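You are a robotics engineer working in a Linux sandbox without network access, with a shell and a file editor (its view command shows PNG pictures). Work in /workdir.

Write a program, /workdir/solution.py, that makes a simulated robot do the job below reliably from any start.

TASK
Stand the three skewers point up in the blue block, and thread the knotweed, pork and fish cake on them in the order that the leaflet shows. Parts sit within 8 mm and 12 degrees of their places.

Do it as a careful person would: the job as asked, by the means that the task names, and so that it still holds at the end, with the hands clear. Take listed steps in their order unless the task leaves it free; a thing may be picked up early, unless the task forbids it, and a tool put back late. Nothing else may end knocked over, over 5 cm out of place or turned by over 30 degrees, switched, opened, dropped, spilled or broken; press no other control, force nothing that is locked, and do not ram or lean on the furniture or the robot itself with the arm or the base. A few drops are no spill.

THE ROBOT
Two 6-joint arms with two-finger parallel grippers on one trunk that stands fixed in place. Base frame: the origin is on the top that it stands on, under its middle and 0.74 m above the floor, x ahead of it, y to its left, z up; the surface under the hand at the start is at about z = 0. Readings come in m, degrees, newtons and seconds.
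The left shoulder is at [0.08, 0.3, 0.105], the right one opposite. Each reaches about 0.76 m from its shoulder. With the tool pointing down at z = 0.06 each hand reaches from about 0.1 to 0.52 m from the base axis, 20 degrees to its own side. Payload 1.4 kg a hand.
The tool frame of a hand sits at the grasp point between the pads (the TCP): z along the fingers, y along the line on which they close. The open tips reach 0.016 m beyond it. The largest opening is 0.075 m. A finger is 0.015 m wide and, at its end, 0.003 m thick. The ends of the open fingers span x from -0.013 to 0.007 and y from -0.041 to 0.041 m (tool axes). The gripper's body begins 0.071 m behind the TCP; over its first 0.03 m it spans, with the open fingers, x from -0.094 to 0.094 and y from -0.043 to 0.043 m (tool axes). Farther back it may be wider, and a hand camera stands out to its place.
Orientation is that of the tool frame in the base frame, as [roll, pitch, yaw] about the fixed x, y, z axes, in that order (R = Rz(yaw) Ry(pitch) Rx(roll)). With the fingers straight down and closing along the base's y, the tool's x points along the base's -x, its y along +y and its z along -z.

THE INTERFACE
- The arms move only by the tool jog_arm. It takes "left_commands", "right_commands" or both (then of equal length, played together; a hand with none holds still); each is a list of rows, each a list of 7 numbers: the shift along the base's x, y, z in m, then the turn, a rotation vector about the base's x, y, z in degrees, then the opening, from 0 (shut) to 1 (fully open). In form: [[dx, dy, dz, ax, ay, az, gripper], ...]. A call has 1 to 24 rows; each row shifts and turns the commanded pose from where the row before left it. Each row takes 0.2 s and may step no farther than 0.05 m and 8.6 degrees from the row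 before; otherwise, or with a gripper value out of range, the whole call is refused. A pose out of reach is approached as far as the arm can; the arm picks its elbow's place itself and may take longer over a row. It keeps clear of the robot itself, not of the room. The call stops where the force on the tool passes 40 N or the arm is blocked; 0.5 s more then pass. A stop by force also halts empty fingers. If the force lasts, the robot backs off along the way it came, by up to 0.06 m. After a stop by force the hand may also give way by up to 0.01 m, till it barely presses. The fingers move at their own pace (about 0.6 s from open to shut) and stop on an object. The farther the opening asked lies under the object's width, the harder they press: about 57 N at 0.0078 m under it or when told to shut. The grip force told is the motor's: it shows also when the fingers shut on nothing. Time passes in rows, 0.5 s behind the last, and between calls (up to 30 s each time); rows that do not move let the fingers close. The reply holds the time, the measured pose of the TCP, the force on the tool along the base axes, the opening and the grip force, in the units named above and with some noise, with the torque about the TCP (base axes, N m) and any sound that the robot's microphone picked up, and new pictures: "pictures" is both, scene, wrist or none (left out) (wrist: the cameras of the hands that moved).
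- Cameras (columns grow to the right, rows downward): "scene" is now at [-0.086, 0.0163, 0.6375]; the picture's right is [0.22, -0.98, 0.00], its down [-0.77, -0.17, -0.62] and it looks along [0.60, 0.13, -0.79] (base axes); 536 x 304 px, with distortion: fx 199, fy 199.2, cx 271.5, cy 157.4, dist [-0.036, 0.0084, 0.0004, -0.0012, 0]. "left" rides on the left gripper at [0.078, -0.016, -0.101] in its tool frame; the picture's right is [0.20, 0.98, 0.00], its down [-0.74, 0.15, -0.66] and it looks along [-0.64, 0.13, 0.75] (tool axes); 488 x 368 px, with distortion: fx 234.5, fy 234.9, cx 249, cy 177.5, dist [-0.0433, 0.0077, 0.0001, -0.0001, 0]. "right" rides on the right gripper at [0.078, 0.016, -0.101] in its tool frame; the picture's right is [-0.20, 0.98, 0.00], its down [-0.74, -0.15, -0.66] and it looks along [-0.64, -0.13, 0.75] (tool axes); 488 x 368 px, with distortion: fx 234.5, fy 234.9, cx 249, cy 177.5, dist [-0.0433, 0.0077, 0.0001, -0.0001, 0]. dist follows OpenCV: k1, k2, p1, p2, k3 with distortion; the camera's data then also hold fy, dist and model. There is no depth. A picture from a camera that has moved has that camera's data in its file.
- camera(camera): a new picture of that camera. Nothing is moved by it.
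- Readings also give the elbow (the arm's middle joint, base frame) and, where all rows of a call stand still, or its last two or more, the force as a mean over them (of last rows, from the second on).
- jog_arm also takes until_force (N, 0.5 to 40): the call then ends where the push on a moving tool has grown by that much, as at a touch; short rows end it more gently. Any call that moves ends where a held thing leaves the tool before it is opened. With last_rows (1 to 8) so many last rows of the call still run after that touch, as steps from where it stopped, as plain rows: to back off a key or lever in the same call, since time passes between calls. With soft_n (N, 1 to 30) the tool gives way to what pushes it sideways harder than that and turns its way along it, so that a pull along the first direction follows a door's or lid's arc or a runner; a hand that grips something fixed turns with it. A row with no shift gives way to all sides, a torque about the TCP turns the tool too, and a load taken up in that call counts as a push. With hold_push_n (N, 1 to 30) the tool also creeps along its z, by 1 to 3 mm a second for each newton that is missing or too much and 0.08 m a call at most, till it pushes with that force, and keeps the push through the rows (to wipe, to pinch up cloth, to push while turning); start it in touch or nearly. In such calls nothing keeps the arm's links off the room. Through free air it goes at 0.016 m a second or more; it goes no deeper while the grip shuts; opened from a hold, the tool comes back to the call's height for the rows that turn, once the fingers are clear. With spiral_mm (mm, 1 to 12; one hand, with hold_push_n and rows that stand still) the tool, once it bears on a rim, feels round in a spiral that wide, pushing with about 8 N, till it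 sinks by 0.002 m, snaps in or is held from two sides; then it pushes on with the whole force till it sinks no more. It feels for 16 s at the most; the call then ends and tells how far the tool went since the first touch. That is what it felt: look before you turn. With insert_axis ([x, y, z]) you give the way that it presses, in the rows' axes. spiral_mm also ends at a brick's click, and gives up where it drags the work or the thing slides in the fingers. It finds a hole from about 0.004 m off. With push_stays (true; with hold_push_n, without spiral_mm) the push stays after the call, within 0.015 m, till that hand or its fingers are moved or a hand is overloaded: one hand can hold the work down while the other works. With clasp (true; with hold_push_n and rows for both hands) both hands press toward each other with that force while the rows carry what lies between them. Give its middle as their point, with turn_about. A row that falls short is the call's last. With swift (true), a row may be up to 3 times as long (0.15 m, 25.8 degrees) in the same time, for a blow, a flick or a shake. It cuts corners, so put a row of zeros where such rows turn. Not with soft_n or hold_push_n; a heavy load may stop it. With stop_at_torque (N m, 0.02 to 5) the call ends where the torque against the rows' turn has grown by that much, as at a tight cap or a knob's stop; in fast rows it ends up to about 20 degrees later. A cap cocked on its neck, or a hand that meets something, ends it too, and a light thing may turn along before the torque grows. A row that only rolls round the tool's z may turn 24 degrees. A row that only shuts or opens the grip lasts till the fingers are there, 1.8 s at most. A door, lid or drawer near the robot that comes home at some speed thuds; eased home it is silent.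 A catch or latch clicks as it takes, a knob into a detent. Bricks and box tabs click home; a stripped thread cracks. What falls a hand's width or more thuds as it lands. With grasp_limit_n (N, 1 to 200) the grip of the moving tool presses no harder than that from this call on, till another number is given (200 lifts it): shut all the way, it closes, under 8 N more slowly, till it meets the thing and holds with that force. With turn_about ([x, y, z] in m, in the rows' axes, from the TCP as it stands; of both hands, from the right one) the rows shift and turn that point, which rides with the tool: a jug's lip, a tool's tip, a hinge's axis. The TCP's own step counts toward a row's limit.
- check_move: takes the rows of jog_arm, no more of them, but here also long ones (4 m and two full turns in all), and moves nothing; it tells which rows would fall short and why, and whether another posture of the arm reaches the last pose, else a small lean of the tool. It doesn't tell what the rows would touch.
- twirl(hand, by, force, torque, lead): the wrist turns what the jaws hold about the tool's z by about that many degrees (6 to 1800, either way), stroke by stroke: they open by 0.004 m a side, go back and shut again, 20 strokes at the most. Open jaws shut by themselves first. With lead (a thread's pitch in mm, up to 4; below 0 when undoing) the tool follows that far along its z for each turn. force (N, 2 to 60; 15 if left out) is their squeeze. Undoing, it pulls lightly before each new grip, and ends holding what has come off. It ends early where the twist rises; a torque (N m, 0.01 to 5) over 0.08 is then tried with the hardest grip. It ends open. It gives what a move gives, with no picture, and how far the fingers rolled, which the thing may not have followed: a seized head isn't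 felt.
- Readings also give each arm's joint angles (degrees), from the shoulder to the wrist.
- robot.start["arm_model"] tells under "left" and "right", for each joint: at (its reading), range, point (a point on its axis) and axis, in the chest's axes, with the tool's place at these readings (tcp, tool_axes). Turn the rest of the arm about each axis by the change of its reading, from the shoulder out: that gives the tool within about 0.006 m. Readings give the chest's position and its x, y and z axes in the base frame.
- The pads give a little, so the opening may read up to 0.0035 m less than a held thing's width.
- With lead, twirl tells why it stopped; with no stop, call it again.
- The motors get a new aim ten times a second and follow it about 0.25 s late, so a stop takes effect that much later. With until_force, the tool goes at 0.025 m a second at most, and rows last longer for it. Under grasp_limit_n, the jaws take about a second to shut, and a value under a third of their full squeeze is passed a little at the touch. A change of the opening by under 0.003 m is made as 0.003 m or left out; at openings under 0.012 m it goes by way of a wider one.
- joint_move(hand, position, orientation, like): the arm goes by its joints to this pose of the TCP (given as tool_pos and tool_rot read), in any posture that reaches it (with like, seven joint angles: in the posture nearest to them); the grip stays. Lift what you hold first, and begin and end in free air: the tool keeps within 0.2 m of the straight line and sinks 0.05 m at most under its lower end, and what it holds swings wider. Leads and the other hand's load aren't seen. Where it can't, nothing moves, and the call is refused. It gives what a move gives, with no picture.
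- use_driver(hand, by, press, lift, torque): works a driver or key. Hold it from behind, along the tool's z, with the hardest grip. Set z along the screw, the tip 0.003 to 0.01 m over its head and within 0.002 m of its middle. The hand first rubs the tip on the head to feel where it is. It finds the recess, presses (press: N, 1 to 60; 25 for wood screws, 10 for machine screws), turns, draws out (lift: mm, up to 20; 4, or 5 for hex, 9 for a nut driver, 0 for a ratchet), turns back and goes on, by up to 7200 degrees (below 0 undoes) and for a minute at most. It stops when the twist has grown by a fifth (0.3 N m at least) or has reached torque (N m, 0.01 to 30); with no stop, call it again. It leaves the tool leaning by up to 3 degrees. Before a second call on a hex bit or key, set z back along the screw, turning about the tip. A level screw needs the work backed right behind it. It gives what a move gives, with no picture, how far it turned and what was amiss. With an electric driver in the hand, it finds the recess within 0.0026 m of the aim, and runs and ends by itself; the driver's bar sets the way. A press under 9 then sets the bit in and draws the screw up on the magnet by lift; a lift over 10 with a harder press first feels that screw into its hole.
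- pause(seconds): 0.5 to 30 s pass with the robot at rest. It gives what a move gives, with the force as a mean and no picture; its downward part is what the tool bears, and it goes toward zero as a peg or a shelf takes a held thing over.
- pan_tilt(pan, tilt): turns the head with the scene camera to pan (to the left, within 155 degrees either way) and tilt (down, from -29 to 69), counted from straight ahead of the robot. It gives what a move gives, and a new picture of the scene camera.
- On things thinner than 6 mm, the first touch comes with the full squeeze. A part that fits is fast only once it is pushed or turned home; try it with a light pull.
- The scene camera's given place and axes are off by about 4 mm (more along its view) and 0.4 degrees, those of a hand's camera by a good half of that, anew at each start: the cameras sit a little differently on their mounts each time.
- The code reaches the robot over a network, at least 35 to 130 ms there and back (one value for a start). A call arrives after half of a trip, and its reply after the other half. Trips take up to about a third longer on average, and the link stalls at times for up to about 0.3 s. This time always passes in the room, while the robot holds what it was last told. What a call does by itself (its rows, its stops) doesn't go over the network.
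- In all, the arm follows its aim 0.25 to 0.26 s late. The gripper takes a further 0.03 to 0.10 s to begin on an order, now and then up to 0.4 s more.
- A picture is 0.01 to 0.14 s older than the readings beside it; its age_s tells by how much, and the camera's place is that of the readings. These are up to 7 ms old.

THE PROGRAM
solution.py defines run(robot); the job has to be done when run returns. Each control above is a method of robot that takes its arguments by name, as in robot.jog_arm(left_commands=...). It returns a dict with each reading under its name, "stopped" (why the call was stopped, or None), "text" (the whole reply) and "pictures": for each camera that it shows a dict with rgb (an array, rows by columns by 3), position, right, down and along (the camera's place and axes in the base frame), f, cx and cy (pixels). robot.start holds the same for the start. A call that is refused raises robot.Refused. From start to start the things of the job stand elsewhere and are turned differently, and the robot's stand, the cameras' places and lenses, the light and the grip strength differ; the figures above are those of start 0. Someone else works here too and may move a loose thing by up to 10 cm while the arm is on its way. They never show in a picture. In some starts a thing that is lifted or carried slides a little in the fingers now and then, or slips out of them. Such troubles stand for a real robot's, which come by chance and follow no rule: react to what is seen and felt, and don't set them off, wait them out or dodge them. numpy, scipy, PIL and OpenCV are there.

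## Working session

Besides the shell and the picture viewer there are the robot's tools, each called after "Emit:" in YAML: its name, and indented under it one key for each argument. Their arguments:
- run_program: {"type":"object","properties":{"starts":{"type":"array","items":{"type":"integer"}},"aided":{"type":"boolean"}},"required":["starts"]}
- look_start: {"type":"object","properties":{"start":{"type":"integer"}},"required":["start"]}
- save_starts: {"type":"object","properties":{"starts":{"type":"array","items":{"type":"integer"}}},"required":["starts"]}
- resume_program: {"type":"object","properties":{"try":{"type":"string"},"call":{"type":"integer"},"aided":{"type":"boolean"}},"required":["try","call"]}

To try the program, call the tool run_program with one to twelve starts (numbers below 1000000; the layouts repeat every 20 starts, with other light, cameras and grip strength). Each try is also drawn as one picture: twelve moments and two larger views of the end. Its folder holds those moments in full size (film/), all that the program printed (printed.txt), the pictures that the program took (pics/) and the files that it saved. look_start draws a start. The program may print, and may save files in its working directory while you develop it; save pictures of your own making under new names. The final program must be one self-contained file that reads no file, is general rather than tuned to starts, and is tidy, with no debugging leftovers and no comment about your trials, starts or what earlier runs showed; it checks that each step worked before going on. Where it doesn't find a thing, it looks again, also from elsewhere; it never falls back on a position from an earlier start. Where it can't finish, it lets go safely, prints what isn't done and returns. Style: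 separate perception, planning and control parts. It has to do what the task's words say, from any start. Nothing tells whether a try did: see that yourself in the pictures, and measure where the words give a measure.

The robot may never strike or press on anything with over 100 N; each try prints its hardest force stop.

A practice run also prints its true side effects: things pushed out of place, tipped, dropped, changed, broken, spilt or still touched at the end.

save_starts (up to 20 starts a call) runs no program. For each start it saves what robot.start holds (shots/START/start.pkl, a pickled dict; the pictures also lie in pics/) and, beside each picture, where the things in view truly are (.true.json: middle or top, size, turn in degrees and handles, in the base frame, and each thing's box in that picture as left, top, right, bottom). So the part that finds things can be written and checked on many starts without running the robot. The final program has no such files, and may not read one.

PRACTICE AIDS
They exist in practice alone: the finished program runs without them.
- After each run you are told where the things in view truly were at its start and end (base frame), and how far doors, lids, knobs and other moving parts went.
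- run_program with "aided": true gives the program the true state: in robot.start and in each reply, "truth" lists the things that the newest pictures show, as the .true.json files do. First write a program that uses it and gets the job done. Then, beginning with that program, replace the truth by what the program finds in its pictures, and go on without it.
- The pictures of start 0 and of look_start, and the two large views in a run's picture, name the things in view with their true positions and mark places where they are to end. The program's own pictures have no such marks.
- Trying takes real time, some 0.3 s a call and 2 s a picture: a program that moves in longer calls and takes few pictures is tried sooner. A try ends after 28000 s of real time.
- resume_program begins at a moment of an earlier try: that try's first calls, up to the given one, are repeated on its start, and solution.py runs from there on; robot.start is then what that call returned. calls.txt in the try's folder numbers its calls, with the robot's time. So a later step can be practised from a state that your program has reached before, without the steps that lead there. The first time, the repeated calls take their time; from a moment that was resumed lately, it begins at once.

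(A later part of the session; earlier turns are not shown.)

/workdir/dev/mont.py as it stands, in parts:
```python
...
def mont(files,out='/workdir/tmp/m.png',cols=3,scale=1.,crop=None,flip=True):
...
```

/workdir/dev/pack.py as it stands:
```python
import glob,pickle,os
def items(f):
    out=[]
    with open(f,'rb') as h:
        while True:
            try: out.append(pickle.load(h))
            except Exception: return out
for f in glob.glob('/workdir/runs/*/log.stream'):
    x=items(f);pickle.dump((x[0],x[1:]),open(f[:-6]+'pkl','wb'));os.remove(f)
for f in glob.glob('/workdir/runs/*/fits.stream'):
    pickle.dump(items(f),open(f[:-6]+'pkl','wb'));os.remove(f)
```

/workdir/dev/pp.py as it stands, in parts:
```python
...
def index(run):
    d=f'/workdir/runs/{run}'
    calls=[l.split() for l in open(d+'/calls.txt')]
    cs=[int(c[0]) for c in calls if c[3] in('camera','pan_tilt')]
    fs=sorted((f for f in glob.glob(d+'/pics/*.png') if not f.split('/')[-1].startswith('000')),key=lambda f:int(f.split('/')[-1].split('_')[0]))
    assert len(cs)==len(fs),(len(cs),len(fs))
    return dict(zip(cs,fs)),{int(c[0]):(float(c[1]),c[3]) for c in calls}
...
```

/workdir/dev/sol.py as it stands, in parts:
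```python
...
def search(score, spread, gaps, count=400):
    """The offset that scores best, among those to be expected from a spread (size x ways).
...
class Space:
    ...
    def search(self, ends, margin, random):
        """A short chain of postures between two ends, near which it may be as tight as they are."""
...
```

```bash
cd /workdir; python3 dev/pack.py; cat > tmp/g.py <<'E'
import glob,re,sys
rows=[]
for f in sorted(glob.glob(f'/workdir/runs/{sys.argv[1]}_*/notes.txt')):
    for l in open(f):
        m=re.match(r'\[\d+\] G (\d) (\(.*?\)) (\d+) (.*)',l)
        if m: rows.append((m[2],f.split('/')[-2][9:],m[1],m[3],m[4].split()))
n=int(sys.argv[2])
for v,s,k,c,o in sorted(rows): print(v,'s'+s,k,'n='+c,' '.join(o if len(o)<=2*n else o[:n]+['...']+o[-n:]))
E
python3 tmp/g.py 027 3
```

```text
(1, 24, 1) s12 2 n=12 24.8/0.0!|25.2/0.1>25.2/0.1(z12) 24.4/0.4|24.4/1.3>24.4/1.8 24.4/0.6|24.4/1.3>24.4/1.3 ... 23.5/0.3!|23.5/0.0>23.5/0.1(z12) 22.5/0.2|22.5/0.0>22.5/0.1(z12) 23.5/0.1|23.5/0.1>23.5/0.1(z12)
(1, 24, 1) s13 1 n=16 26.9/0.6|26.9/0.4>26.9/0.5(z39) 26.0/0.6|26.0/0.8>26.0/0.9 24.2/0.9!|24.2/0.6!>24.6/3.2 ... 23.7/10.6!|23.9/2.0>23.9/0.0(z12) 23.0/0.6|23.0/0.2>23.0/0.1(z12) 23.0/0.1|23.0/0.1>23.0/0.2(z12)
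(1, 24, 1) s14 2 n=36 24.4/1.9|24.4/1.5>24.4/2.1(z40) 24.4/0.6|24.6/1.0>24.6/0.7 22.9/2.2!|22.1/2.6>22.1/2.5 ... 23.1/0.6|23.1/0.7>23.1/0.6 24.4/0.5|24.4/0.7>24.4/1.2 23.3/0.1|23.3/0.0>23.3/0.0(z12)
(1, 24, 1) s16 2 n=33 24.1/1.1!|24.1/1.2>24.1/1.5(z41) 25.2/0.7|25.5/1.9>25.5/1.2 24.4/1.8!|24.4/1.2>24.4/1.7 ... 24.1/0.8|24.1/0.4>24.1/0.1(z12) 23.0/0.0|23.0/0.0>23.0/0.0(z12) 24.1/0.1|24.1/0.1>24.1/0.0(z12)
(1, 24, 1) s18 0 n=10 26.2/0.4|23.7/3.1>26.6/0.0(z12) 24.0/2.3!|24.0/1.4>24.0/1.0 24.3/1.9|24.3/1.2>24.3/1.5 ... 24.3/0.8|24.6/0.0!>24.3/0.1(z12) 23.4/0.0|23.4/0.0>23.4/0.0(z12) 23.4/0.1|23.4/0.1>23.4/0.0(z12)
(1, 24, 1) s9 0 n=3 24.1/0.9|24.1/0.6>24.1/0.0(z12) 24.1/0.1|24.1/0.1>24.1/0.1(z12) 23.2/0.1|23.2/0.0>23.2/0.1(z12)
(1, 25.4, 0) s13 0 n=21 23.9/2.3>23.9/2.1(z38) 25.3/1.4>25.3/1.6 26.5/1.4>26.5/1.2 ... 23.7/0.0>23.7/0.1(z12) 23.7/0.0>23.7/0.1(z12) 23.7/0.1>23.7/0.0(z12)
(1, 25.4, 0) s15 2 n=3 25.8/0.1>25.8/0.0(z12) 25.8/0.0>25.8/0.0(z12) 25.8/0.3>25.8/0.0(z12)
(1, 25.4, 0) s3 1 n=31 26.5/1.3>26.2/0.7(z41) 26.5/0.9>26.5/0.9 23.8/0.8>23.8/1.1 ... 23.5/0.1>23.5/0.0(z12) 23.5/0.0>23.5/0.0(z12) 24.5/0.1>24.5/0.1(z12)
(1, 25.4, 0) s46 1 n=9 24.1/1.2>24.1/1.7(z42) 24.4/1.5>24.4/1.5 23.7/0.7>23.7/0.4 ... 26.3/0.7>25.9/0.0(z12) 23.7/0.1>23.7/0.0(z12) 25.9/0.0>25.9/0.0(z12)
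(1, 25.4, 0) s47 2 n=10 25.7/0.9!>25.7/1.0(z41) 25.8/0.3>25.8/0.8 25.8/0.0>25.8/0.1(z12) ... 26.0/0.0>26.0/0.0(z12) 26.0/0.0>26.0/0.0(z12) 26.2/0.5>25.8/0.0(z12)
(1, 26.2, 0) s12 1 n=22 27.3/0.1>24.1/0.1(z12) 26.2/0.6>26.2/0.4 25.2/0.3>25.2/0.0(z12) ... 26.7/0.0>26.7/0.0(z12) 25.6/0.1>25.6/0.1(z12) 25.6/0.1>25.6/0.0(z12)
(1, 26.2, 0) s13 2 n=9 26.0/0.0>26.0/0.1(z12) 26.0/0.4>26.0/0.0(z12) 24.6/1.8>24.6/1.3 ... 26.9/0.1>26.9/0.1(z12) 26.9/0.2>26.9/0.0(z12) 25.8/0.0>25.8/0.1(z12)
(1, 26.2, 0) s14 1 n=35 24.4/1.3>24.4/1.2(z41) 26.5/0.3>26.5/0.1(z38) 25.6/0.0!>26.0/2.1 ... 26.0/0.0>26.0/0.1(z12) 26.0/0.3>26.0/0.0(z12) 26.0/0.0>26.0/0.2(z12)
(1, 26.2, 0) s16 1 n=8 26.0/1.4>26.0/1.1(z41) 24.4/1.7>24.4/1.8 24.6/1.3>24.6/0.6 ... 26.6/0.0>26.6/0.1(z12) 25.8/0.1>25.8/0.0(z12) 25.8/0.1>25.8/0.1(z12)
(200, 25.2, 0) s15 0 n=5 25.2/1.1>25.2/1.0(z40) 25.4/1.2>25.4/1.3 25.0/0.1>25.0/0.0(z12) 25.0/0.1>25.0/0.0(z12) 25.0/0.0>25.0/0.1(z12)
(200, 25.2, 0) s18 2 n=7 25.3/1.3>25.3/2.2(z41) 25.3/0.0>25.3/0.0(z12) 25.6/0.8>25.6/0.9 ... 25.6/0.1>25.6/0.0(z12) 26.2/0.0>26.2/0.1(z12) 25.3/0.0>25.3/0.0(z12)
(200, 25.2, 0) s47 0 n=11 25.1/0.2>25.0/0.1(z12) 25.2/1.1>25.2/1.0 23.8/1.9>23.8/2.3 ... 23.4/1.8>26.4/0.0(z12) 25.0/0.0>25.0/0.0(z12) 25.0/0.1>25.0/0.2(z12)
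(200, 25.2, 0) s9 2 n=3 24.7/0.0>24.7/0.1(z12) 24.7/0.0>24.7/0.0(z12) 24.7/0.1>24.7/0.0(z12)
(200, 25.8, 0) s18 1 n=9 25.6/0.7>25.6/0.0(z39) 25.9/0.2>25.6/0.1(z12) 25.9/0.9>25.6/0.0(z12) ... 26.2/0.1>26.2/0.0(z12) 26.2/0.1>26.2/0.1(z12) 26.2/0.0>26.2/0.1(z12)
(200, 25.8, 0) s3 0 n=3 25.8/0.0>25.8/0.0(z12) 25.8/0.1>25.8/0.1(z12) 26.2/0.1>26.2/0.1(z12)
(200, 25.8, 0) s46 0 n=9 26.3/0.4>26.3/0.7(z40) 26.6/0.8>26.6/0.1(z12) 25.5/0.1>25.5/0.0(z12) ... 26.3/1.0>25.9/0.0(z12) 25.9/0.0>25.9/0.1(z12) 25.9/0.1>25.9/0.1(z12)
(200, 25.8, 0) s9 1 n=3 26.0/0.0>26.0/0.1(z12) 26.0/0.1>26.0/0.1(z12) 26.0/0.1>26.0/0.0(z12)
(200, 26.4, 0) s12 0 n=25 26.0/0.0>26.0/0.0(z12) 26.2/1.1>26.2/1.6 26.2/0.1>26.2/0.1(z12) ... 26.7/0.1>26.7/0.0(z12) 26.7/0.1>26.7/0.1(z12) 26.7/0.1>26.7/0.1(z12)
(200, 26.4, 0) s14 0 n=12 26.0/0.5>26.0/0.4(z39) 26.0/0.1>26.0/0.0(z12) 26.0/0.2>26.0/0.0(z12) ... 26.9/0.0>26.9/0.0(z12) 26.9/0.0>26.9/0.0(z12) 26.9/0.1>26.9/0.1(z12)
(200, 26.4, 0) s15 1 n=9 26.2/0.5>26.2/1.0(z40) 26.4/1.1>26.4/1.4 26.4/0.8>26.4/0.7 ... 26.8/0.0>26.8/0.0(z12) 26.8/0.0>26.8/0.0(z12) 26.8/0.0>26.8/0.0(z12)
(200, 26.4, 0) s16 0 n=12 26.0/1.1>26.3/1.1(z40) 26.3/0.1>26.3/0.1(z12) 26.3/0.0>26.3/0.1(z12) ... 26.9/0.1>26.9/0.1(z12) 26.9/0.1>26.9/0.0(z12) 26.9/0.0>26.9/0.1(z12)
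(200, 26.4, 0) s3 2 n=6 26.5/1.0>26.5/1.3(z40) 26.5/0.1>26.5/0.1(z12) 26.9/0.6>26.9/1.2 26.9/0.1>26.9/0.1(z12) 26.9/0.0>26.9/0.1(z12) 26.9/0.0>26.9/0.0(z12)
(200, 26.4, 0) s46 2 n=3 26.6/0.0>26.6/0.1(z12) 27.0/0.3>26.6/0.0(z12) 26.6/0.0>26.6/0.1(z12)
(200, 26.4, 0) s47 1 n=6 26.2/0.5>26.2/0.4(z39) 26.2/0.7>26.2/0.5 26.4/0.5>26.4/1.0 26.4/0.1>26.4/0.0(z12) 26.4/0.1>26.4/0.1(z12) 26.4/0.1>26.4/0.1(z12)
```

```bash
cd /workdir; python3 tmp/g.py 027 30 | grep -E '^\(1, 2[56]' | sed 's/(z1[0-9])/x/g; s/(z[0-9]*)//g'; python3 - <<'E'
import pickle
s,L=pickle.load(open('/workdir/runs/027_start13/log.pkl','rb'))
n=0
for i,(m,a,r) in enumerate(L):
    if r.get('stopped') and n<2: print(i,a.get('grasp_limit_n'),r['text'][:420]);n+=1
for i,(m,a,r) in enumerate(L):
    if a.get('grasp_limit_n')==1: print(i,r['text'][:330]);break
print([ (k,str(v)[:60]) for k,v in next(r for m,a,r in L if m=='camera').items() if k not in('pictures','truth')])
E
```

```text
(1, 25.4, 0) s13 0 n=21 23.9/2.3>23.9/2.1 25.3/1.4>25.3/1.6 26.5/1.4>26.5/1.2 26.7/0.6>26.7/1.0 23.9/1.5>23.9/1.0 26.0/0.0>26.0/0.0x 24.4/4.4>23.9/1.3 23.9/1.2>23.9/0.7 24.4/1.7>24.4/0.9 24.6/1.3>24.6/1.2 24.8/1.9>24.8/2.2 26.0/0.1>26.0/0.1x 26.0/0.9>26.0/1.3 24.4/1.1>24.6/3.4 26.0/1.6>26.0/1.0 25.3/0.0>25.3/0.1x 23.5/0.1>25.3/0.1x 23.7/0.5>23.9/0.5 23.7/0.0>23.7/0.1x 23.7/0.0>23.7/0.1x 23.7/0.1>23.7/0.0x
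(1, 25.4, 0) s15 2 n=3 25.8/0.1>25.8/0.0x 25.8/0.0>25.8/0.0x 25.8/0.3>25.8/0.0x
(1, 25.4, 0) s3 1 n=31 26.5/1.3>26.2/0.7 26.5/0.9>26.5/0.9 23.8/0.8>23.8/1.1 26.9/0.8>26.9/0.5 26.2/1.1>26.2/0.8 24.5/1.4>24.5/1.0 24.1/3.3>24.1/2.8 24.5/1.6>24.5/1.0 23.8/2.0>24.1/3.8 24.1/0.6>24.1/1.4 24.5/1.7>24.8/3.2 25.2/0.7>25.2/1.1 26.2/0.1>26.2/0.0x 26.2/0.6>26.2/0.9 24.5/1.9>24.8/2.2 24.1/0.5>24.1/0.7 24.1/1.5>24.1/1.0 26.5/1.2>26.5/1.4 24.8/0.4>24.8/0.4 25.8/0.0>25.8/0.0x 23.8/1.1>23.8/0.6 24.1/0.7>24.1/0.4 24.1/0.9>24.1/0.1 23.8/2.0>24.1/2.4 25.2/0.2>25.2/0.6 24.1/1.5>24.1/0.9 24.5/0.4>24.5/0.9 24.5/0.0>24.5/0.3 23.5/0.1>23.5/0.0x 23.5/0.0>23.5/0.0x 24.5/0.1>24.5/0.1x
(1, 25.4, 0) s46 1 n=9 24.1/1.2>24.1/1.7 24.4/1.5>24.4/1.5 23.7/0.7>23.7/0.4 25.9/0.6>25.9/1.1 25.9/1.2>25.9/0.9 24.1/1.2>24.1/1.1 26.3/0.7>25.9/0.0x 23.7/0.1>23.7/0.0x 25.9/0.0>25.9/0.0x
(1, 25.4, 0) s47 2 n=10 25.7/0.9!>25.7/1.0 25.8/0.3>25.8/0.8 25.8/0.0>25.8/0.1x 25.4/1.0!>25.4/0.8 24.6/1.7>24.6/0.6 25.7/0.3>25.8/1.0 24.0/0.7>24.0/0.8 26.0/0.0>26.0/0.0x 26.0/0.0>26.0/0.0x 26.2/0.5>25.8/0.0x
(1, 26.2, 0) s12 1 n=22 27.3/0.1>24.1/0.1x 26.2/0.6>26.2/0.4 25.2/0.3>25.2/0.0x 26.2/0.2!>26.5/1.6 24.6/1.0>24.6/0.9 26.7/0.1>26.7/0.0x 25.8/1.0>25.8/1.0 26.9/0.1>26.9/0.0x 24.8/2.7>24.4/0.9 25.4/1.1>25.4/0.9 26.5/0.0>26.5/0.1x 26.5/0.0>26.5/0.0x 25.6/1.5>25.6/1.0 25.8/0.5>25.8/0.5 24.6/0.0>23.9/0.1x 26.0/1.1>26.0/1.0 24.4/0.4>24.4/0.5 26.5/0.1>26.5/0.0x 26.7/0.8>26.7/0.7 26.7/0.0>26.7/0.0x 25.6/0.1>25.6/0.1x 25.6/0.1>25.6/0.0x
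(1, 26.2, 0) s13 2 n=9 26.0/0.0>26.0/0.1x 26.0/0.4>26.0/0.0x 24.6/1.8>24.6/1.3 25.5/0.2>25.5/0.0 25.5/0.1>25.5/0.0x 26.0/1.5>25.8/1.2 26.9/0.1>26.9/0.1x 26.9/0.2>26.9/0.0x 25.8/0.0>25.8/0.1x
(1, 26.2, 0) s14 1 n=35 24.4/1.3>24.4/1.2 26.5/0.3>26.5/0.1 25.6/0.0!>26.0/2.1 24.6/1.1>24.6/1.3 26.5/0.0>26.5/0.0x 26.5/0.2>26.5/0.4 26.9/0.7>26.9/1.0 26.0/0.5!>26.0/1.5 24.6/1.9>24.6/1.7 25.6/1.1>25.6/0.8 26.7/0.1>26.7/0.0x 26.7/0.1>26.7/0.0x 25.8/0.7>25.8/1.3 26.9/0.1>26.9/0.0x 25.8/0.3>25.8/0.4 26.9/0.1>26.9/0.0x 26.9/0.2>26.9/0.0x 25.8/0.4>25.8/0.6 25.8/0.1>25.8/0.1x 27.1/0.1>24.4/0.1x 24.6/1.5>24.6/1.5 24.8/1.6>24.8/1.1 25.2/5.3>24.6/1.7 24.8/1.0>24.8/0.9 25.0/1.2>25.0/0.9 26.0/0.9>26.2/1.1 25.2/0.0>25.2/0.1x 26.2/1.1>26.5/1.8 25.6/1.5>25.6/1.3 25.0/1.9>25.0/1.1 25.8/0.0>25.8/0.0x 26.0/0.2>26.0/0.4 26.0/0.0>26.0/0.1x 26.0/0.3>26.0/0.0x 26.0/0.0>26.0/0.2x
(1, 26.2, 0) s16 1 n=8 26.0/1.4>26.0/1.1 24.4/1.7>24.4/1.8 24.6/1.3>24.6/0.6 24.9/1.1>24.9/0.6 24.6/1.7>24.6/0.9 26.6/0.0>26.6/0.1x 25.8/0.1>25.8/0.0x 25.8/0.1>25.8/0.1x
106 None time_s: 213.4
left_tool_pos: [0.2873, 0.3896, 0.2068]
left_tool_rot: [179.1, 21.3, -160.5]
left_wrist_force: [0.0, -0.9, -0.2]
left_ft_torque: [-0.06, -0.01, 0.01]
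left_opening: 0.075
left_grasp_force: 0.1
left_joint angles: [-21.1, -13.1, 0.0, 97.3, 74.5, 90.3, -1.4]
left_elbow: [0.0229, 0.2862, 0.362]
right_tool_pos: [0.2653, -0.2111, 0.0482]
right_tool_rot: [179.6, 29.8, -88.6]
right_wrist_force: [-0.7, 2.2, 1.5]

180 1 time_s: 330.8
left_tool_pos: [0.2876, 0.3894, 0.2069]
left_tool_rot: [179.1, 21.3, -160.5]
left_wrist_force: [0.4, -0.2, 0.3]
left_mean force: [-0.15, 0.23, -0.15]
left_ft_torque: [-0.03, -0.02, -0.03]
left_opening: 0.075
left_grasp_force: 0.1
left_joint angles: [-21.0, -13.0, 0.0, 97.2, 74.5, 90.4, -1.4]
left_elbow: [0.0229, 0.2862, 0.362]
right_tool_pos: [0.2993, -0.2559, 0.0184]
right_tool_rot: [179.5, 29.3, -119.
38 time_s: 93.2
left_tool_pos: [0.287, 0.3895, 0.2063]
left_tool_rot: [179.2, 21.3, -160.3]
left_wrist_force: [-0.4, -0.1, -0.8]
left_mean force: [-0.55, 0.02, -0.57]
left_ft_torque: [-0.01, 0.0, -0.02]
left_opening: 0.075
left_grasp_force: 0.0
left_joint angles: [-21.1, -13.2, 0.0, 97.4, 74.4, 90.3, -1.3]
left_elbow: [0.0229, 0.28
[('stopped', 'None'), ('text', 'taken'), ('taken', '')]
```

```bash
cd /workdir; python3 - <<'E'
import glob,re,collections,numpy as np
D=collections.defaultdict(list)
for f in sorted(glob.glob('/workdir/runs/024_*/notes.txt')+glob.glob('/workdir/runs/01[78]_*/notes.txt')):
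    for l in open(f):
        m=re.search(r'PICK \w+ (\w+)',l)
        if m: k=m[1]
        m=re.search(r'grasped ([\d.]+) ([\d.]+)',l)
        if m: D[k,f[14:17]=='024'].append((float(m[1])*1000,float(m[2])))
for k,v in sorted(D.items()):
    if k[0]!='skewer': print(k,' '.join('%.1f/%.1f'%x for x in sorted(v)[::max(1,len(v)//26)]))
E
python3 - <<'E'
import cv2,sys
sys.path.insert(0,'/workdir/dev')
from pp import index
from mont import mont
I,T=index('025_start46');J,_=index('025_start48')
a=cv2.imread(I[379])[::-1,::-1][268:368,70:300];b=cv2.imread(I[521])[::-1,::-1][268:368,70:300];c=cv2.imread(J[358])[::-1,::-1][200:320,80:310];d=cv2.imread(J[367])[::-1,::-1][215:335,120:350]
mont([a,b,c,d],'/workdir/tmp/m.png',2,3)
E
```

```text
('fish', False) 20.7/5.7 20.7/7.1 20.7/7.4 20.8/5.8 20.8/5.9 20.8/6.1 20.8/6.8 20.9/7.0 21.0/6.0 21.0/6.9 21.0/7.2 21.1/6.6 21.2/7.0 21.3/7.3 21.3/7.4 21.4/7.2 21.6/7.3 21.7/6.7 21.9/7.5 22.0/7.9 22.1/6.3 22.1/7.0 22.2/7.2 22.3/3.5 22.4/2.5 22.4/2.8 22.4/3.6 22.5/2.5 22.7/3.2 22.7/3.6
('fish', True) 20.6/6.7 20.8/6.0 20.8/6.8 20.8/7.0 21.1/4.8 21.1/6.2 21.2/6.4 21.3/6.8 21.4/7.2 21.4/7.8 21.6/6.4 21.6/6.7 21.6/8.2 21.9/7.2 22.2/6.9 22.2/6.9 22.3/2.7 22.4/2.9 22.4/3.3 22.4/4.7 22.4/4.8 22.4/7.4 22.5/2.8 22.7/3.0
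('knotweed', False) 16.0/8.1 16.0/11.0 16.1/6.4 16.1/8.9 16.1/11.6 16.2/6.1 16.2/7.7 16.2/8.1 16.2/10.3 16.3/5.1 16.4/4.1 16.4/5.7 16.5/4.2 16.5/7.4 16.5/9.9 16.6/7.4 16.8/7.2 16.8/8.5 16.9/7.2 17.0/7.2 17.0/9.1 17.1/7.6 17.1/9.4 17.3/4.5 17.3/6.2 17.3/6.8 17.3/7.1 17.4/5.2 17.4/7.6
('knotweed', True) 16.0/9.2 16.0/9.6 16.0/9.7 16.0/10.0 16.0/10.6 16.1/6.1 16.1/7.5 16.1/8.3 16.1/8.5 16.1/8.9 16.1/9.2 16.1/10.0 16.1/10.1 16.1/11.2 16.2/4.9 16.2/6.4 16.2/6.5 16.2/6.8 16.2/6.8 16.2/7.8 16.2/7.8 16.2/8.2 16.2/8.7 16.2/9.3 16.3/5.1 16.3/5.6 16.3/6.9 16.3/7.2 16.3/8.7 16.3/9.9 16.3/10.0 16.4/7.5 16.4/8.2 16.5/11.7 16.6/8.5 16.7/7.5 16.7/7.7 16.8/8.1 16.8/8.9 16.9/6.6 16.9/9.8 17.0/8.1 17.1/7.4 17.1/7.6 17.1/8.9 17.1/9.5 17.3/7.6 17.4/7.4
('pork', False) 21.2/1.5 21.3/1.1 21.7/0.0 21.7/0.2 21.9/2.9 22.0/2.2 22.0/2.9 22.1/2.3 22.2/2.2 22.3/1.9 22.4/3.1 22.4/4.4 22.5/1.8 22.6/2.0 22.6/4.2 22.7/3.0 22.7/3.1 22.8/3.4 22.8/4.0 22.9/2.9 23.0/1.9 23.0/2.0 23.0/2.4 23.0/3.4 23.2/3.1 23.4/1.9 23.7/3.3 23.9/1.8 24.0/1.8 24.1/1.9 24.1/3.5
('pork', True) 23.1/1.4 23.1/1.8 23.1/1.9 23.3/2.2 23.4/2.8 23.5/2.6 23.5/3.0 23.5/3.5 23.6/3.8 23.6/4.0 23.8/0.8 23.8/1.0 23.8/1.5 23.9/1.8 24.0/1.8 24.0/11.7 24.1/1.2 24.1/1.2 24.4/1.8 24.5/1.2 25.7/0.9 26.2/0.7 26.2/0.7 26.2/0.8 26.7/1.0
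```

View /workdir/tmp/m.png

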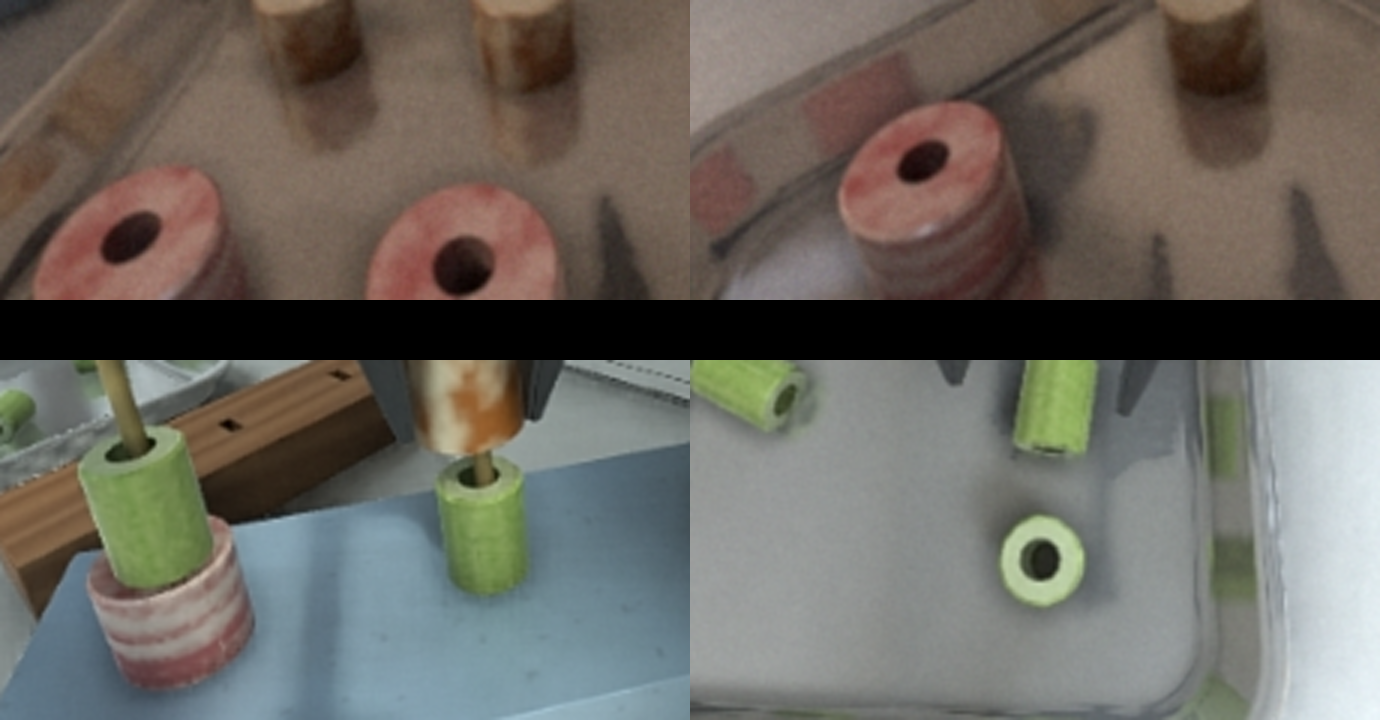

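```bash
cd /workdir; ls; ls dev dev/src; wc -l dev/src/*; cat solution.py | head -30
```

```text
dev
pics
runs
shots
solution.py
start0
tmp
dev:
__pycache__
a1.py
a2.py
boxfit.py
build.py
cam.py
cases.py
dry.py
ed.py
feas.py
feas2.py
full.py
fv.py
grip3.py
grips.py
inno.py
ins.py
jumps.py
kin.py
load.py
mont.py
mv.py
pack.py
pork.py
pork2.py
pp.py
pv.py
replay.py
sol.py
src
t_col.py
t_held.py
t_leaf.py
t_rings.py
t_rings2.py
t_scene.py
t_survey.py
t_twist.py
t_twist2.py
t_twist3.py
t_twist4.py
tr.py
twist_data.py
v1.py
v2.py
v3.py
wrap.py
x1.py
x10.py
x11.py
x12.py
x2.py
x3.py
x4.py
x5.py
x6.py
x7.py
x8.py
x9.py
xbase.py

dev/src:
00_head.py
05_body.py
10_vision.py
20_world.py
30_plan.py
40_hand.py
50_job.py
   281 dev/src/00_head.py
    46 dev/src/05_body.py
   649 dev/src/10_vision.py
   317 dev/src/20_world.py
   536 dev/src/30_plan.py
   157 dev/src/40_hand.py
   493 dev/src/50_job.py
  2479 total
import sys
sys.path.insert(0,'/workdir/dev')
from x12 import run
```

```bash
cd /workdir; cat dev/src/50_job.py
```

```text
class Job:
    """The steps of the job. Each checks its result and raises Setback if that is wrong."""

    ATTEMPTS = 8

    def __init__(self, robot):
        self.link = Link(robot)
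        self.hands = {side: Hand(self.link, side) for side in SIDES}
        self.world = World(self.hands)
        self.scene, self.trays_checked, self.lost_at = None, False, np.zeros(3)

    # Travelling

    def travel(self, hand, pose):
        """Takes an arm to a pose by a free route, and checks that it has got there."""
        goal = hand.model.backward(pose)
        try:
            for _ in range(2):
                route = transit_space(self.world, hand).route(hand.q, goal, hand.margin)
                stopped = hand.follow(route, 0.025)
                if stopped:
                    raise Setback(f"the {hand.side} arm has stopped: {stopped}")
                if span(hand.q, goal) < 0.015:
                    return
            raise Setback(f"the {hand.side} arm does not get to its goal")
        except Setback:
            hand.shunned.append(np.nan_to_num(goal))
            raise

    def take_post(self, hand, plan, *arguments):
        """Travels to the pose that a plan gives, and plans anew if the arm cannot get there."""
        for _ in range(2):
            with contextlib.suppress(Setback):
                return self.travel(hand, plan(self.world, hand, *arguments))
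            self.check_grip(hand)
        return self.travel(hand, plan(self.world, hand, *arguments))

    def rest(self, *hands):
        for hand in sorted(hands, key=lambda hand: -hand.pose[2, 3]):
            if not hand.resting:
                self.take_post(hand, plan_rest)
                hand.resting = True

    def advance(self, hand, poses):
        """Travels to the first of some poses, with the other arm clear of all of them."""
        other = self.world.other(hand)
        if is_in_the_way(other, hand, poses):
            self.rest(other)
        self.travel(hand, poses[0])

    # Looking

    def shoot(self, hand):
        reply = self.link.call("camera", camera=hand.side)
        return self.world.picture(hand.side, reply["pictures"][hand.side])

    def look(self, hand, touching=False):
        """A picture that has been taken into the survey. An arm that touches is bent by that."""
        picture = self.shoot(hand)
        picture.jitter = JITTER * (8 if touching else 1)
        astray = self.world.track(picture)
        self.world.survey.settle()
        if astray:
            raise Setback(f"the {astray[0]} is not where it was")
        return picture

    def aim(self, hand, plan, *arguments):
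        """Takes an empty hand's camera to a viewpoint, the fingers wide out of its sight."""
        if hand.jaws < FULL_OPENING:
            hand.set_jaws(FULL_OPENING)
        self.take_post(hand, plan, *arguments)

    def view(self, points, distance, direction, earlier=(), side=None):
        """A picture of some points, from another place than the earlier ones."""
        eye = points.mean(0) - distance * unit(direction)
        hand = self.hands[side or ("left" if eye[1] > 0 else "right")]
        self.rest(self.world.other(hand))
        self.aim(hand, plan_view, points, distance, direction, [picture.eye for picture in earlier])
        return self.look(hand)

    def view_from_both_sides(self, points, across):
        """Two pictures that look down at a slant, with and against a level direction."""
        first = self.view(points, 0.24, across - 0.7 * UP)
        return [first, self.view(points, 0.24, -across - 0.7 * UP, [first])]

    def sweep(self):
        """Pictures of the whole table, twice over, beginning where a thing was last lost."""
        spots = np.stack(grid([0.15, 0.33], np.linspace(-0.5, 0.5, 7), [0]), -1)
        spots = spots[np.argsort(length(spots - self.lost_at))]
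        for direction, spot in itertools.product(((0.25, 0, -1), (-0.3, 0.5, -1)), spots):
            with contextlib.suppress(Setback):
                yield self.view(spot + disc(0.09), 0.27, direction)

    # Taking stock

    def overview(self):
        """Finds the large things with the head's camera; tells whether a box had moved."""
        world = self.world
        for pan, tilt in ((0, 55), (20, 50), (-20, 60)):
            reply = self.link.call("pan_tilt", pan=pan, tilt=tilt)
            self.scene = world.picture("scene", reply["pictures"]["scene"])
            with contextlib.suppress(Setback):
                world.find_card(self.scene)
                moved = [world.find_box(self.scene, kind) for kind in BOXES]
                world.track(self.scene)
                return any(moved)
        raise Setback("the leaflet, the block and the holder are not all in sight")

    def calibrate(self, hand, count):
        """Looks at block and holder from postures that differ much, to learn the arm's errors."""
        self.rest(self.world.other(hand))
        used, misfits = [], 0
        while len(used) < count:
            self.aim(hand, plan_novel_view, used)
            if self.world.track(self.shoot(hand)):
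                hand.shunned.append(hand.q)
                misfits += 1
            else:
                used.append(hand.q)
            if misfits > 1:
                raise Setback("the block or the holder is not where it was")
            if len(used) > 1:
                hand.margin = MARGIN

    def read_order(self):
        world, pictures = self.world, []
        for side in SIDES[::-1] * 2:
            facing = -(world.card @ CARD_FACE)[:3, 2]
            pictures.append(self.view(drawn_rings(world.card), 0.25, facing, pictures, side))
            order = world.read_card(pictures[-1])
            if order:
                runs_left = world.carrier("block")[1, 0] > 0
                world.stacks = [Stack(wanted) for wanted in (order[::-1] if runs_left else order)]
                return
        raise Setback("the leaflet could not be read")

    def scan_trays(self):
        """Finds the trays, and the rings in and around them."""
        world = self.world
        for kind in HEAP_KINDS:
            known = [place_of(world.trays[kind])] if kind in world.trays else []
            middle = world.trays[kind][:3, 3] if known else find_heap(self.scene, kind)
            pictures = []
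            for shift in (0.02, -0.02):
                pictures.append(self.view(middle + disc(0.07) + (shift, 0, 0), 0.27, (0.25, 0, -1)))
                world.note_rings(pictures[-1])
                near = [ring.local[:3, 3] for ring in world.loose(*RING_SIZE)
                        if length(ring.local[:3, 3] - middle) < 0.13]
                middle = np.mean(near, 0) if len(near) > 2 else middle
            world.trays[kind] = find_tray(pictures, known + [(*middle[:2], np.pi / 2)])
        self.trays_checked = True

    def take_stock(self):
        """After a setback: draws the arms back and finds again what may have moved."""
        self.trays_checked = False
        for hand in self.hands.values():
            self.check_grip(hand)
        self.rest(*self.hands.values())
        if self.overview():
            for hand in self.hands.values():
                if not self.world.held(hand):
                    self.calibrate(hand, 1)

    # Taking and carrying

    def holding(self):
        return next((hand for hand in self.hands.values() if self.world.held(hand)), None)

    def strike_off(self, thing):
        """Takes a thing out of the books until it is seen again."""
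        self.lost_at = self.world.pose(thing)[:3, 3]
        self.world.things.remove(thing)

    def check_grip(self, hand):
        thing = self.world.held(hand)
        if thing and not hand.has_hold(thing.kind):
            self.strike_off(thing)

    def insist_on_grip(self, hand):
        self.check_grip(hand)
        if not self.world.held(hand):
            raise Setback("the fingers have lost their load")

    def approach(self, pick):
        """Brings the open hand over a thing and looks at it."""
        goal = self.world.pose(pick.thing) @ pick.grasp
        pick.hand.set_jaws(pick.opening)
        self.advance(pick.hand, np.array([shifted(goal, UP * pick.lift), goal]))
        return self.look(pick.hand)

    @contextlib.contextmanager
    def grasping(self, pick, goal):
        """Goes down and grips a thing; lifts it afterward."""
        hand, thing = pick.hand, pick.thing
        hand.settle(shifted(goal, UP * (pick.lift - 0.012)))
        with hand.returning_to(shifted(goal, UP * pick.lift)):
            hand.slide(goal, 0.008)
            hand.settle(goal, PAD, 0.001, 2)
            if length(apply(hand.pose, PAD) - apply(goal, PAD)) > 0.0045:
                raise Setback(f"the fingers do not get down to the {thing.kind}")
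            hand.grip(thing.kind)
            if not hand.has_hold(thing.kind):
                hand.set_jaws(pick.opening)
                self.strike_off(thing)
                raise Setback(f"the fingers have missed the {thing.kind}")
            thing.seat = seated(thing.kind, inverse(hand.pose) @ self.world.pose(thing))
            thing.on, thing.local, thing.source = hand.side, thing.seat, hand.pose
            yield
        self.insist_on_grip(hand)

    def put_back(self, hand):
        """Sets a ring down in a tray, or a skewer where it was taken."""
        thing = self.world.held(hand)
        goal = thing.source if thing.kind == "skewer" else plan_set_down(self.world, hand)
        above = shifted(goal, UP * RING_LIFT)
        self.advance(hand, np.array([above, goal]))
        hand.settle(shifted(goal, 0.015 * UP))
        with hand.returning_to(above):
            hand.slide(shifted(goal, 0.001 * UP), 0.005, until_force=8)
            hand.set_jaws(hand.opening + RING_RELEASE)
            self.strike_off(thing)

    def bring(self, hand, poses, points):
        """Carries a thing to the first of some poses, and posts the other hand to watch there."""
        self.advance(hand, poses)
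        self.aim(self.world.other(hand), plan_watch, poses[1:], points)

    def look_at_work(self, hand, touching=False):
        """Sees with both cameras how a thing sits in the fingers; gives the pictures."""
        self.insist_on_grip(hand)
        thing = self.world.held(hand)
        pictures, seat = [self.look(hand, touching), self.look(self.world.other(hand))], thing.seat
        if self.world.note_held(pictures, hand) < POOR_MATCH:
            raise Setback(f"the {thing.kind} is not to be seen in the fingers")
        if length(twist_between(seat, thing.seat)[:3]) > 10 * DEG:
            raise Setback(f"the {thing.kind} has turned in the fingers")
        return pictures

    # The skewers

    def find_skewer(self):
        """Looks for a missing skewer in the slots, and then all over the table."""
        world = self.world
        for box in filter(world.free_slots, BOXES):
            corners = np.stack(grid([-0.06, 0.06], [0], [0.04, 0.15]), -1)
            pose = world.carrier(box)
            pictures = self.view_from_both_sides(apply(pose, corners), pose[:3, 1])
            if any(world.note_planted(pictures, box, in_slot(box, slot)[0])
                   for slot in world.free_slots(box)):
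                return
        for picture in self.sweep():
            skewer = world.lying_skewer(picture)
            if skewer:
                ends = apply(skewer.local, skewer.extent()[0])
                across = np.cross(skewer.local[:3, 2], UP)
                if world.note_lying([picture, *self.view_from_both_sides(ends, across)], skewer):
                    return
        raise Setback("a skewer is missing")

    def fetch_skewer(self):
        world = self.world
        pick = plan_skewer_pick(world)
        hand, skewer, picture = pick.hand, pick.thing, self.approach(pick)
        home = upright(skewer) if skewer.on == "holder" else None
        if home is not None and world.note_standing([picture], skewer) < GOOD_MATCH:
            self.strike_off(skewer)
            raise Setback("a skewer is not where it was")
        with self.grasping(pick, world.pose(skewer) @ pick.grasp):
            if home is not None:
                self.draw_out(hand, home)
        return hand

    def draw_out(self, hand, home):
        """Rights a gripped skewer in its slot, and draws it out without the holder."""
        world, skewer = self.world, self.world.held(hand)
        righted = world.carrier("holder") @ home @ inverse(skewer.seat)
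        hand.slide(shifted(righted, 0.003 * UP))
        before = world.holder_match(self.shoot(hand))
        hand.slide(shifted(righted, 0.026 * UP), 0.004)
        risen = world.holder_match(self.shoot(hand)) < 0.55 * before
        world.survey.loosen("holder", [0.002, 0.002, 1.5 * DEG])
        if risen:
            hand.slide(righted, 0.003)
            hand.set_jaws(SKEWER_OPENING)
            skewer.on, skewer.local = "holder", home
            raise Setback("the holder comes up with the skewer")

    def plant(self, hand, plan):
        """Stands the held skewer in a slot."""
        world, skewer = self.world, self.world.held(hand)
        full = BOX_SIZE[plan.box][2] - SLOT_FLOOR[plan.box]

        def mouth():
            return shifted(world.carrier(plan.box) @ plan.local, UP * full)

        def tool_at(height, twist=0):
            return shifted(mouth(), UP * height) @ on_table(0, 0, twist) @ inverse(skewer.local)

        def foot():
            return apply(inverse(mouth()), world.pose(skewer)[:3, 3])

        def align(twist):
            world.note_twist(self.look_at_work(hand), skewer)
            for height in (0.008, 0.004, 0.004, 0.004, 0.004):
                hand.settle(tool_at(height, twist), skewer.local[:3, 3], 0.0004)
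                self.look_at_work(hand)
                if length(foot()[:2]) < 0.0007 and foot()[2] < 0.006:
                    break

        def depth_reached():
            world.survey.loosen(plan.box, [0.0005, 0.0005, 0.3 * DEG])
            self.look_at_work(hand, touching=True)
            return -foot()[2]

        def sink():
            depth = -foot()[2]
            for stage in (0.008, 0.017, full + 0.001):
                if depth < stage - 0.003:
                    hand.slide(shifted(hand.pose, UP * (depth - stage)), 0.003)
                    depth = depth_reached()
                if depth < stage - 0.006:
                    break
            if depth < CAUGHT and length(foot()[:2]) < 0.0018:
                hand.feel_for_hole()
                depth = depth_reached()
            return depth

        self.bring(hand, np.array([tool_at(height) for height in (0.025, 0.01, -full)]),
                   apply(mouth(), np.outer([0.002, 0.015, 0.03, 0.06], UP)))
        for twist in (0, 0, 4, -4, 7, -7):
            align(twist * DEG)
            with hand.returning_to(tool_at(0.012)):
                if sink() >= CAUGHT:
                    hand.set_jaws(SKEWER_OPENING)
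                    self.strike_off(skewer)
                    break
        else:
            raise Setback("the skewer does not go into its slot")
        hand.slide(shifted(hand.pose, UP * (plan.local[2, 3] + OVER_POINT - hand.pose[2, 3])))
        pictures = [self.look(eye) for eye in self.hands.values()]
        if not world.note_planted(pictures, plan.box, plan.local):
            raise Setback("the skewer does not stand in its slot")

    def stand_skewer(self):
        world = self.world
        if world.lacks_skewer() and not self.holding():
            self.find_skewer()
        if world.free_slots("block"):
            hand = self.holding() or self.fetch_skewer()
            plan = self.plan_or_put_back(hand, plan_planting, BOXES)
            self.plant(hand, plan)
            if plan.box != "block":
                raise Setback("the skewer needs another grip")

    def plan_or_put_back(self, hand, plan, *arguments):
        try:
            return plan(self.world, hand, *arguments)
        except Setback:
            self.put_back(hand)
            raise

    # The rings

    def find_ring(self, kind):
        """Makes sure that a loose ring of a kind is known, if need be by a search."""
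        if not self.trays_checked:
            self.scan_trays()
        pictures = self.sweep()
        while not self.world.supply(kind):
            picture = next(pictures, None)
            if picture is None:
                raise Setback(f"a piece of {kind} is missing")
            self.world.note_rings(picture)

    def fetch_ring(self, stack, kind):
        world = self.world
        self.find_ring(kind)
        for _ in range(4):
            pick = plan_ring_pick(world, stack, kind)
            ring, planned = pick.thing, pick.thing.local
            world.note_rings(self.approach(pick))
            if ring not in world.loose(kind):
                break
            goal = adjust_ring_pick(world, pick, planned)
            if goal is not None:
                with self.grasping(pick, goal):
                    return pick.hand
        raise Setback(f"the {kind} is not as it was")

    def holds_next_ring(self, stack):
        """Takes a close look whether a ring that was let go or lost is on its stack."""
        points = apply(self.world.pose(stack.skewer), disc(0.015) + UP * (stack.top() + 0.011))
        pictures = self.view_from_both_sides(points, self.world.carrier("block")[:3, 1])
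        stack.unsure = False
        return self.world.note_threaded(pictures, stack, 0.4)

    def thread_ring(self, stack):
        world, kind = self.world, stack.wanted[len(stack.rings)]
        if stack.unsure and not self.holding() and self.holds_next_ring(stack):
            return
        hand = self.holding() or self.fetch_ring(stack, kind)
        ring, radius = world.held(hand), RING_SIZE[kind][0]
        way = self.plan_or_put_back(hand, plan_held_threading, stack)

        def tool_at(local, above=0.0):
            held = frame(ring.seat[:3, :3], ring.local[:3, 3])
            return shifted(world.pose(stack.skewer) @ local @ inverse(held), UP * above)

        def middle():
            return apply(inverse(world.pose(stack.skewer)), world.pose(ring)[:3, 3])

        points = np.vstack([way.over[:3, 3] + disc(radius)[::2] - 0.008 * UP,
                            np.outer(SKEWER_LENGTH - np.array([0, 0.005, 0.015, 0.025]), UP)])
        stack.unsure = True
        self.bring(hand, np.array([tool_at(way.over, 0.012), tool_at(way.over), tool_at(way.down)]),
                   apply(world.pose(stack.skewer), points))
        hand.slide(tool_at(way.over))
        for allowed in (0.0013, 0.0013, 0.0015, 0.0018, 0.0022, 0.0025):
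            if world.note_standing(self.look_at_work(hand), stack.skewer) < POOR_MATCH:
                raise Setback("the skewer is not to be seen")
            if length(middle()[:2]) < allowed:
                break
            hand.settle(tool_at(way.over), ring.local[:3, 3])
        else:
            raise Setback(f"the {kind} does not come to rest over the point")
        with hand.returning_to(tool_at(way.over, 0.012)):
            hand.slide(tool_at(way.down), 0.004)
            self.look_at_work(hand)
            if length(middle()[:2]) > 0.007 or middle()[2] > SKEWER_LENGTH - 0.005:
                raise Setback(f"the {kind} has missed the point")
            hand.set_jaws(2 * radius + RING_RELEASE)
            self.strike_off(ring)
        pictures = [self.look(eye) for eye in self.hands.values()]
        if not world.note_threaded(pictures, stack, 0.4) and not self.holds_next_ring(stack):
            raise Setback(f"the {kind} is not on its stack")

    # The whole job

    def attempt(self, step, *arguments):
        """Tries a step until it works, each time with other postures than those that failed."""
        for hand in self.hands.values():
            hand.shunned.clear()
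        for attempt in range(self.ATTEMPTS):
            try:
                if attempt:
                    self.take_stock()
                return step(*arguments)
            except Setback as setback:
                print(f"Setback: {setback}.")
                for hand in self.hands.values():
                    hand.shunned += [] if hand.resting else [hand.q]
        raise Setback("a step has failed too often")

    def carry_out(self):
        world, hands = self.world, self.hands.values()
        self.overview()
        world.things = [Thing("skewer", "holder", in_slot("holder", i)[0]) for i in range(SKEWERS)]
        self.attempt(self.take_stock)
        for hand in hands:
            self.attempt(self.calibrate, hand, 6)
        self.attempt(self.read_order)
        self.attempt(self.scan_trays)
        while world.free_slots("block"):
            self.attempt(self.stand_skewer)
        for _, stack in itertools.product(range(LAYERS), world.stacks):
            self.attempt(self.thread_ring, stack)
        self.attempt(self.rest, *hands)

    def give_up(self):
        """Sets down what is held, draws back and tells what is left to do."""
        world, hand = self.world, self.holding()
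        with contextlib.suppress(Setback):
            if hand and world.held(hand).kind == "skewer":
                self.plant(hand, plan_planting(world, hand, ["holder"]))
        with contextlib.suppress(Setback):
            if self.holding():
                self.put_back(hand)
        with contextlib.suppress(Setback):
            if world.things:
                self.rest(*self.hands.values())
        missing = [kind for stack in world.stacks for kind in stack.wanted[len(stack.rings):]]
        print(f"Not done: {len(world.free_slots('block'))} skewers are not in the block;",
              "not threaded:", ", ".join(missing) if world.stacks else "all")


def run(robot):
    job = Job(robot)
    try:
        job.carry_out()
        print("Done.")
    except Setback as setback:
        print(f"Giving up: {setback}.")
        job.give_up()
```

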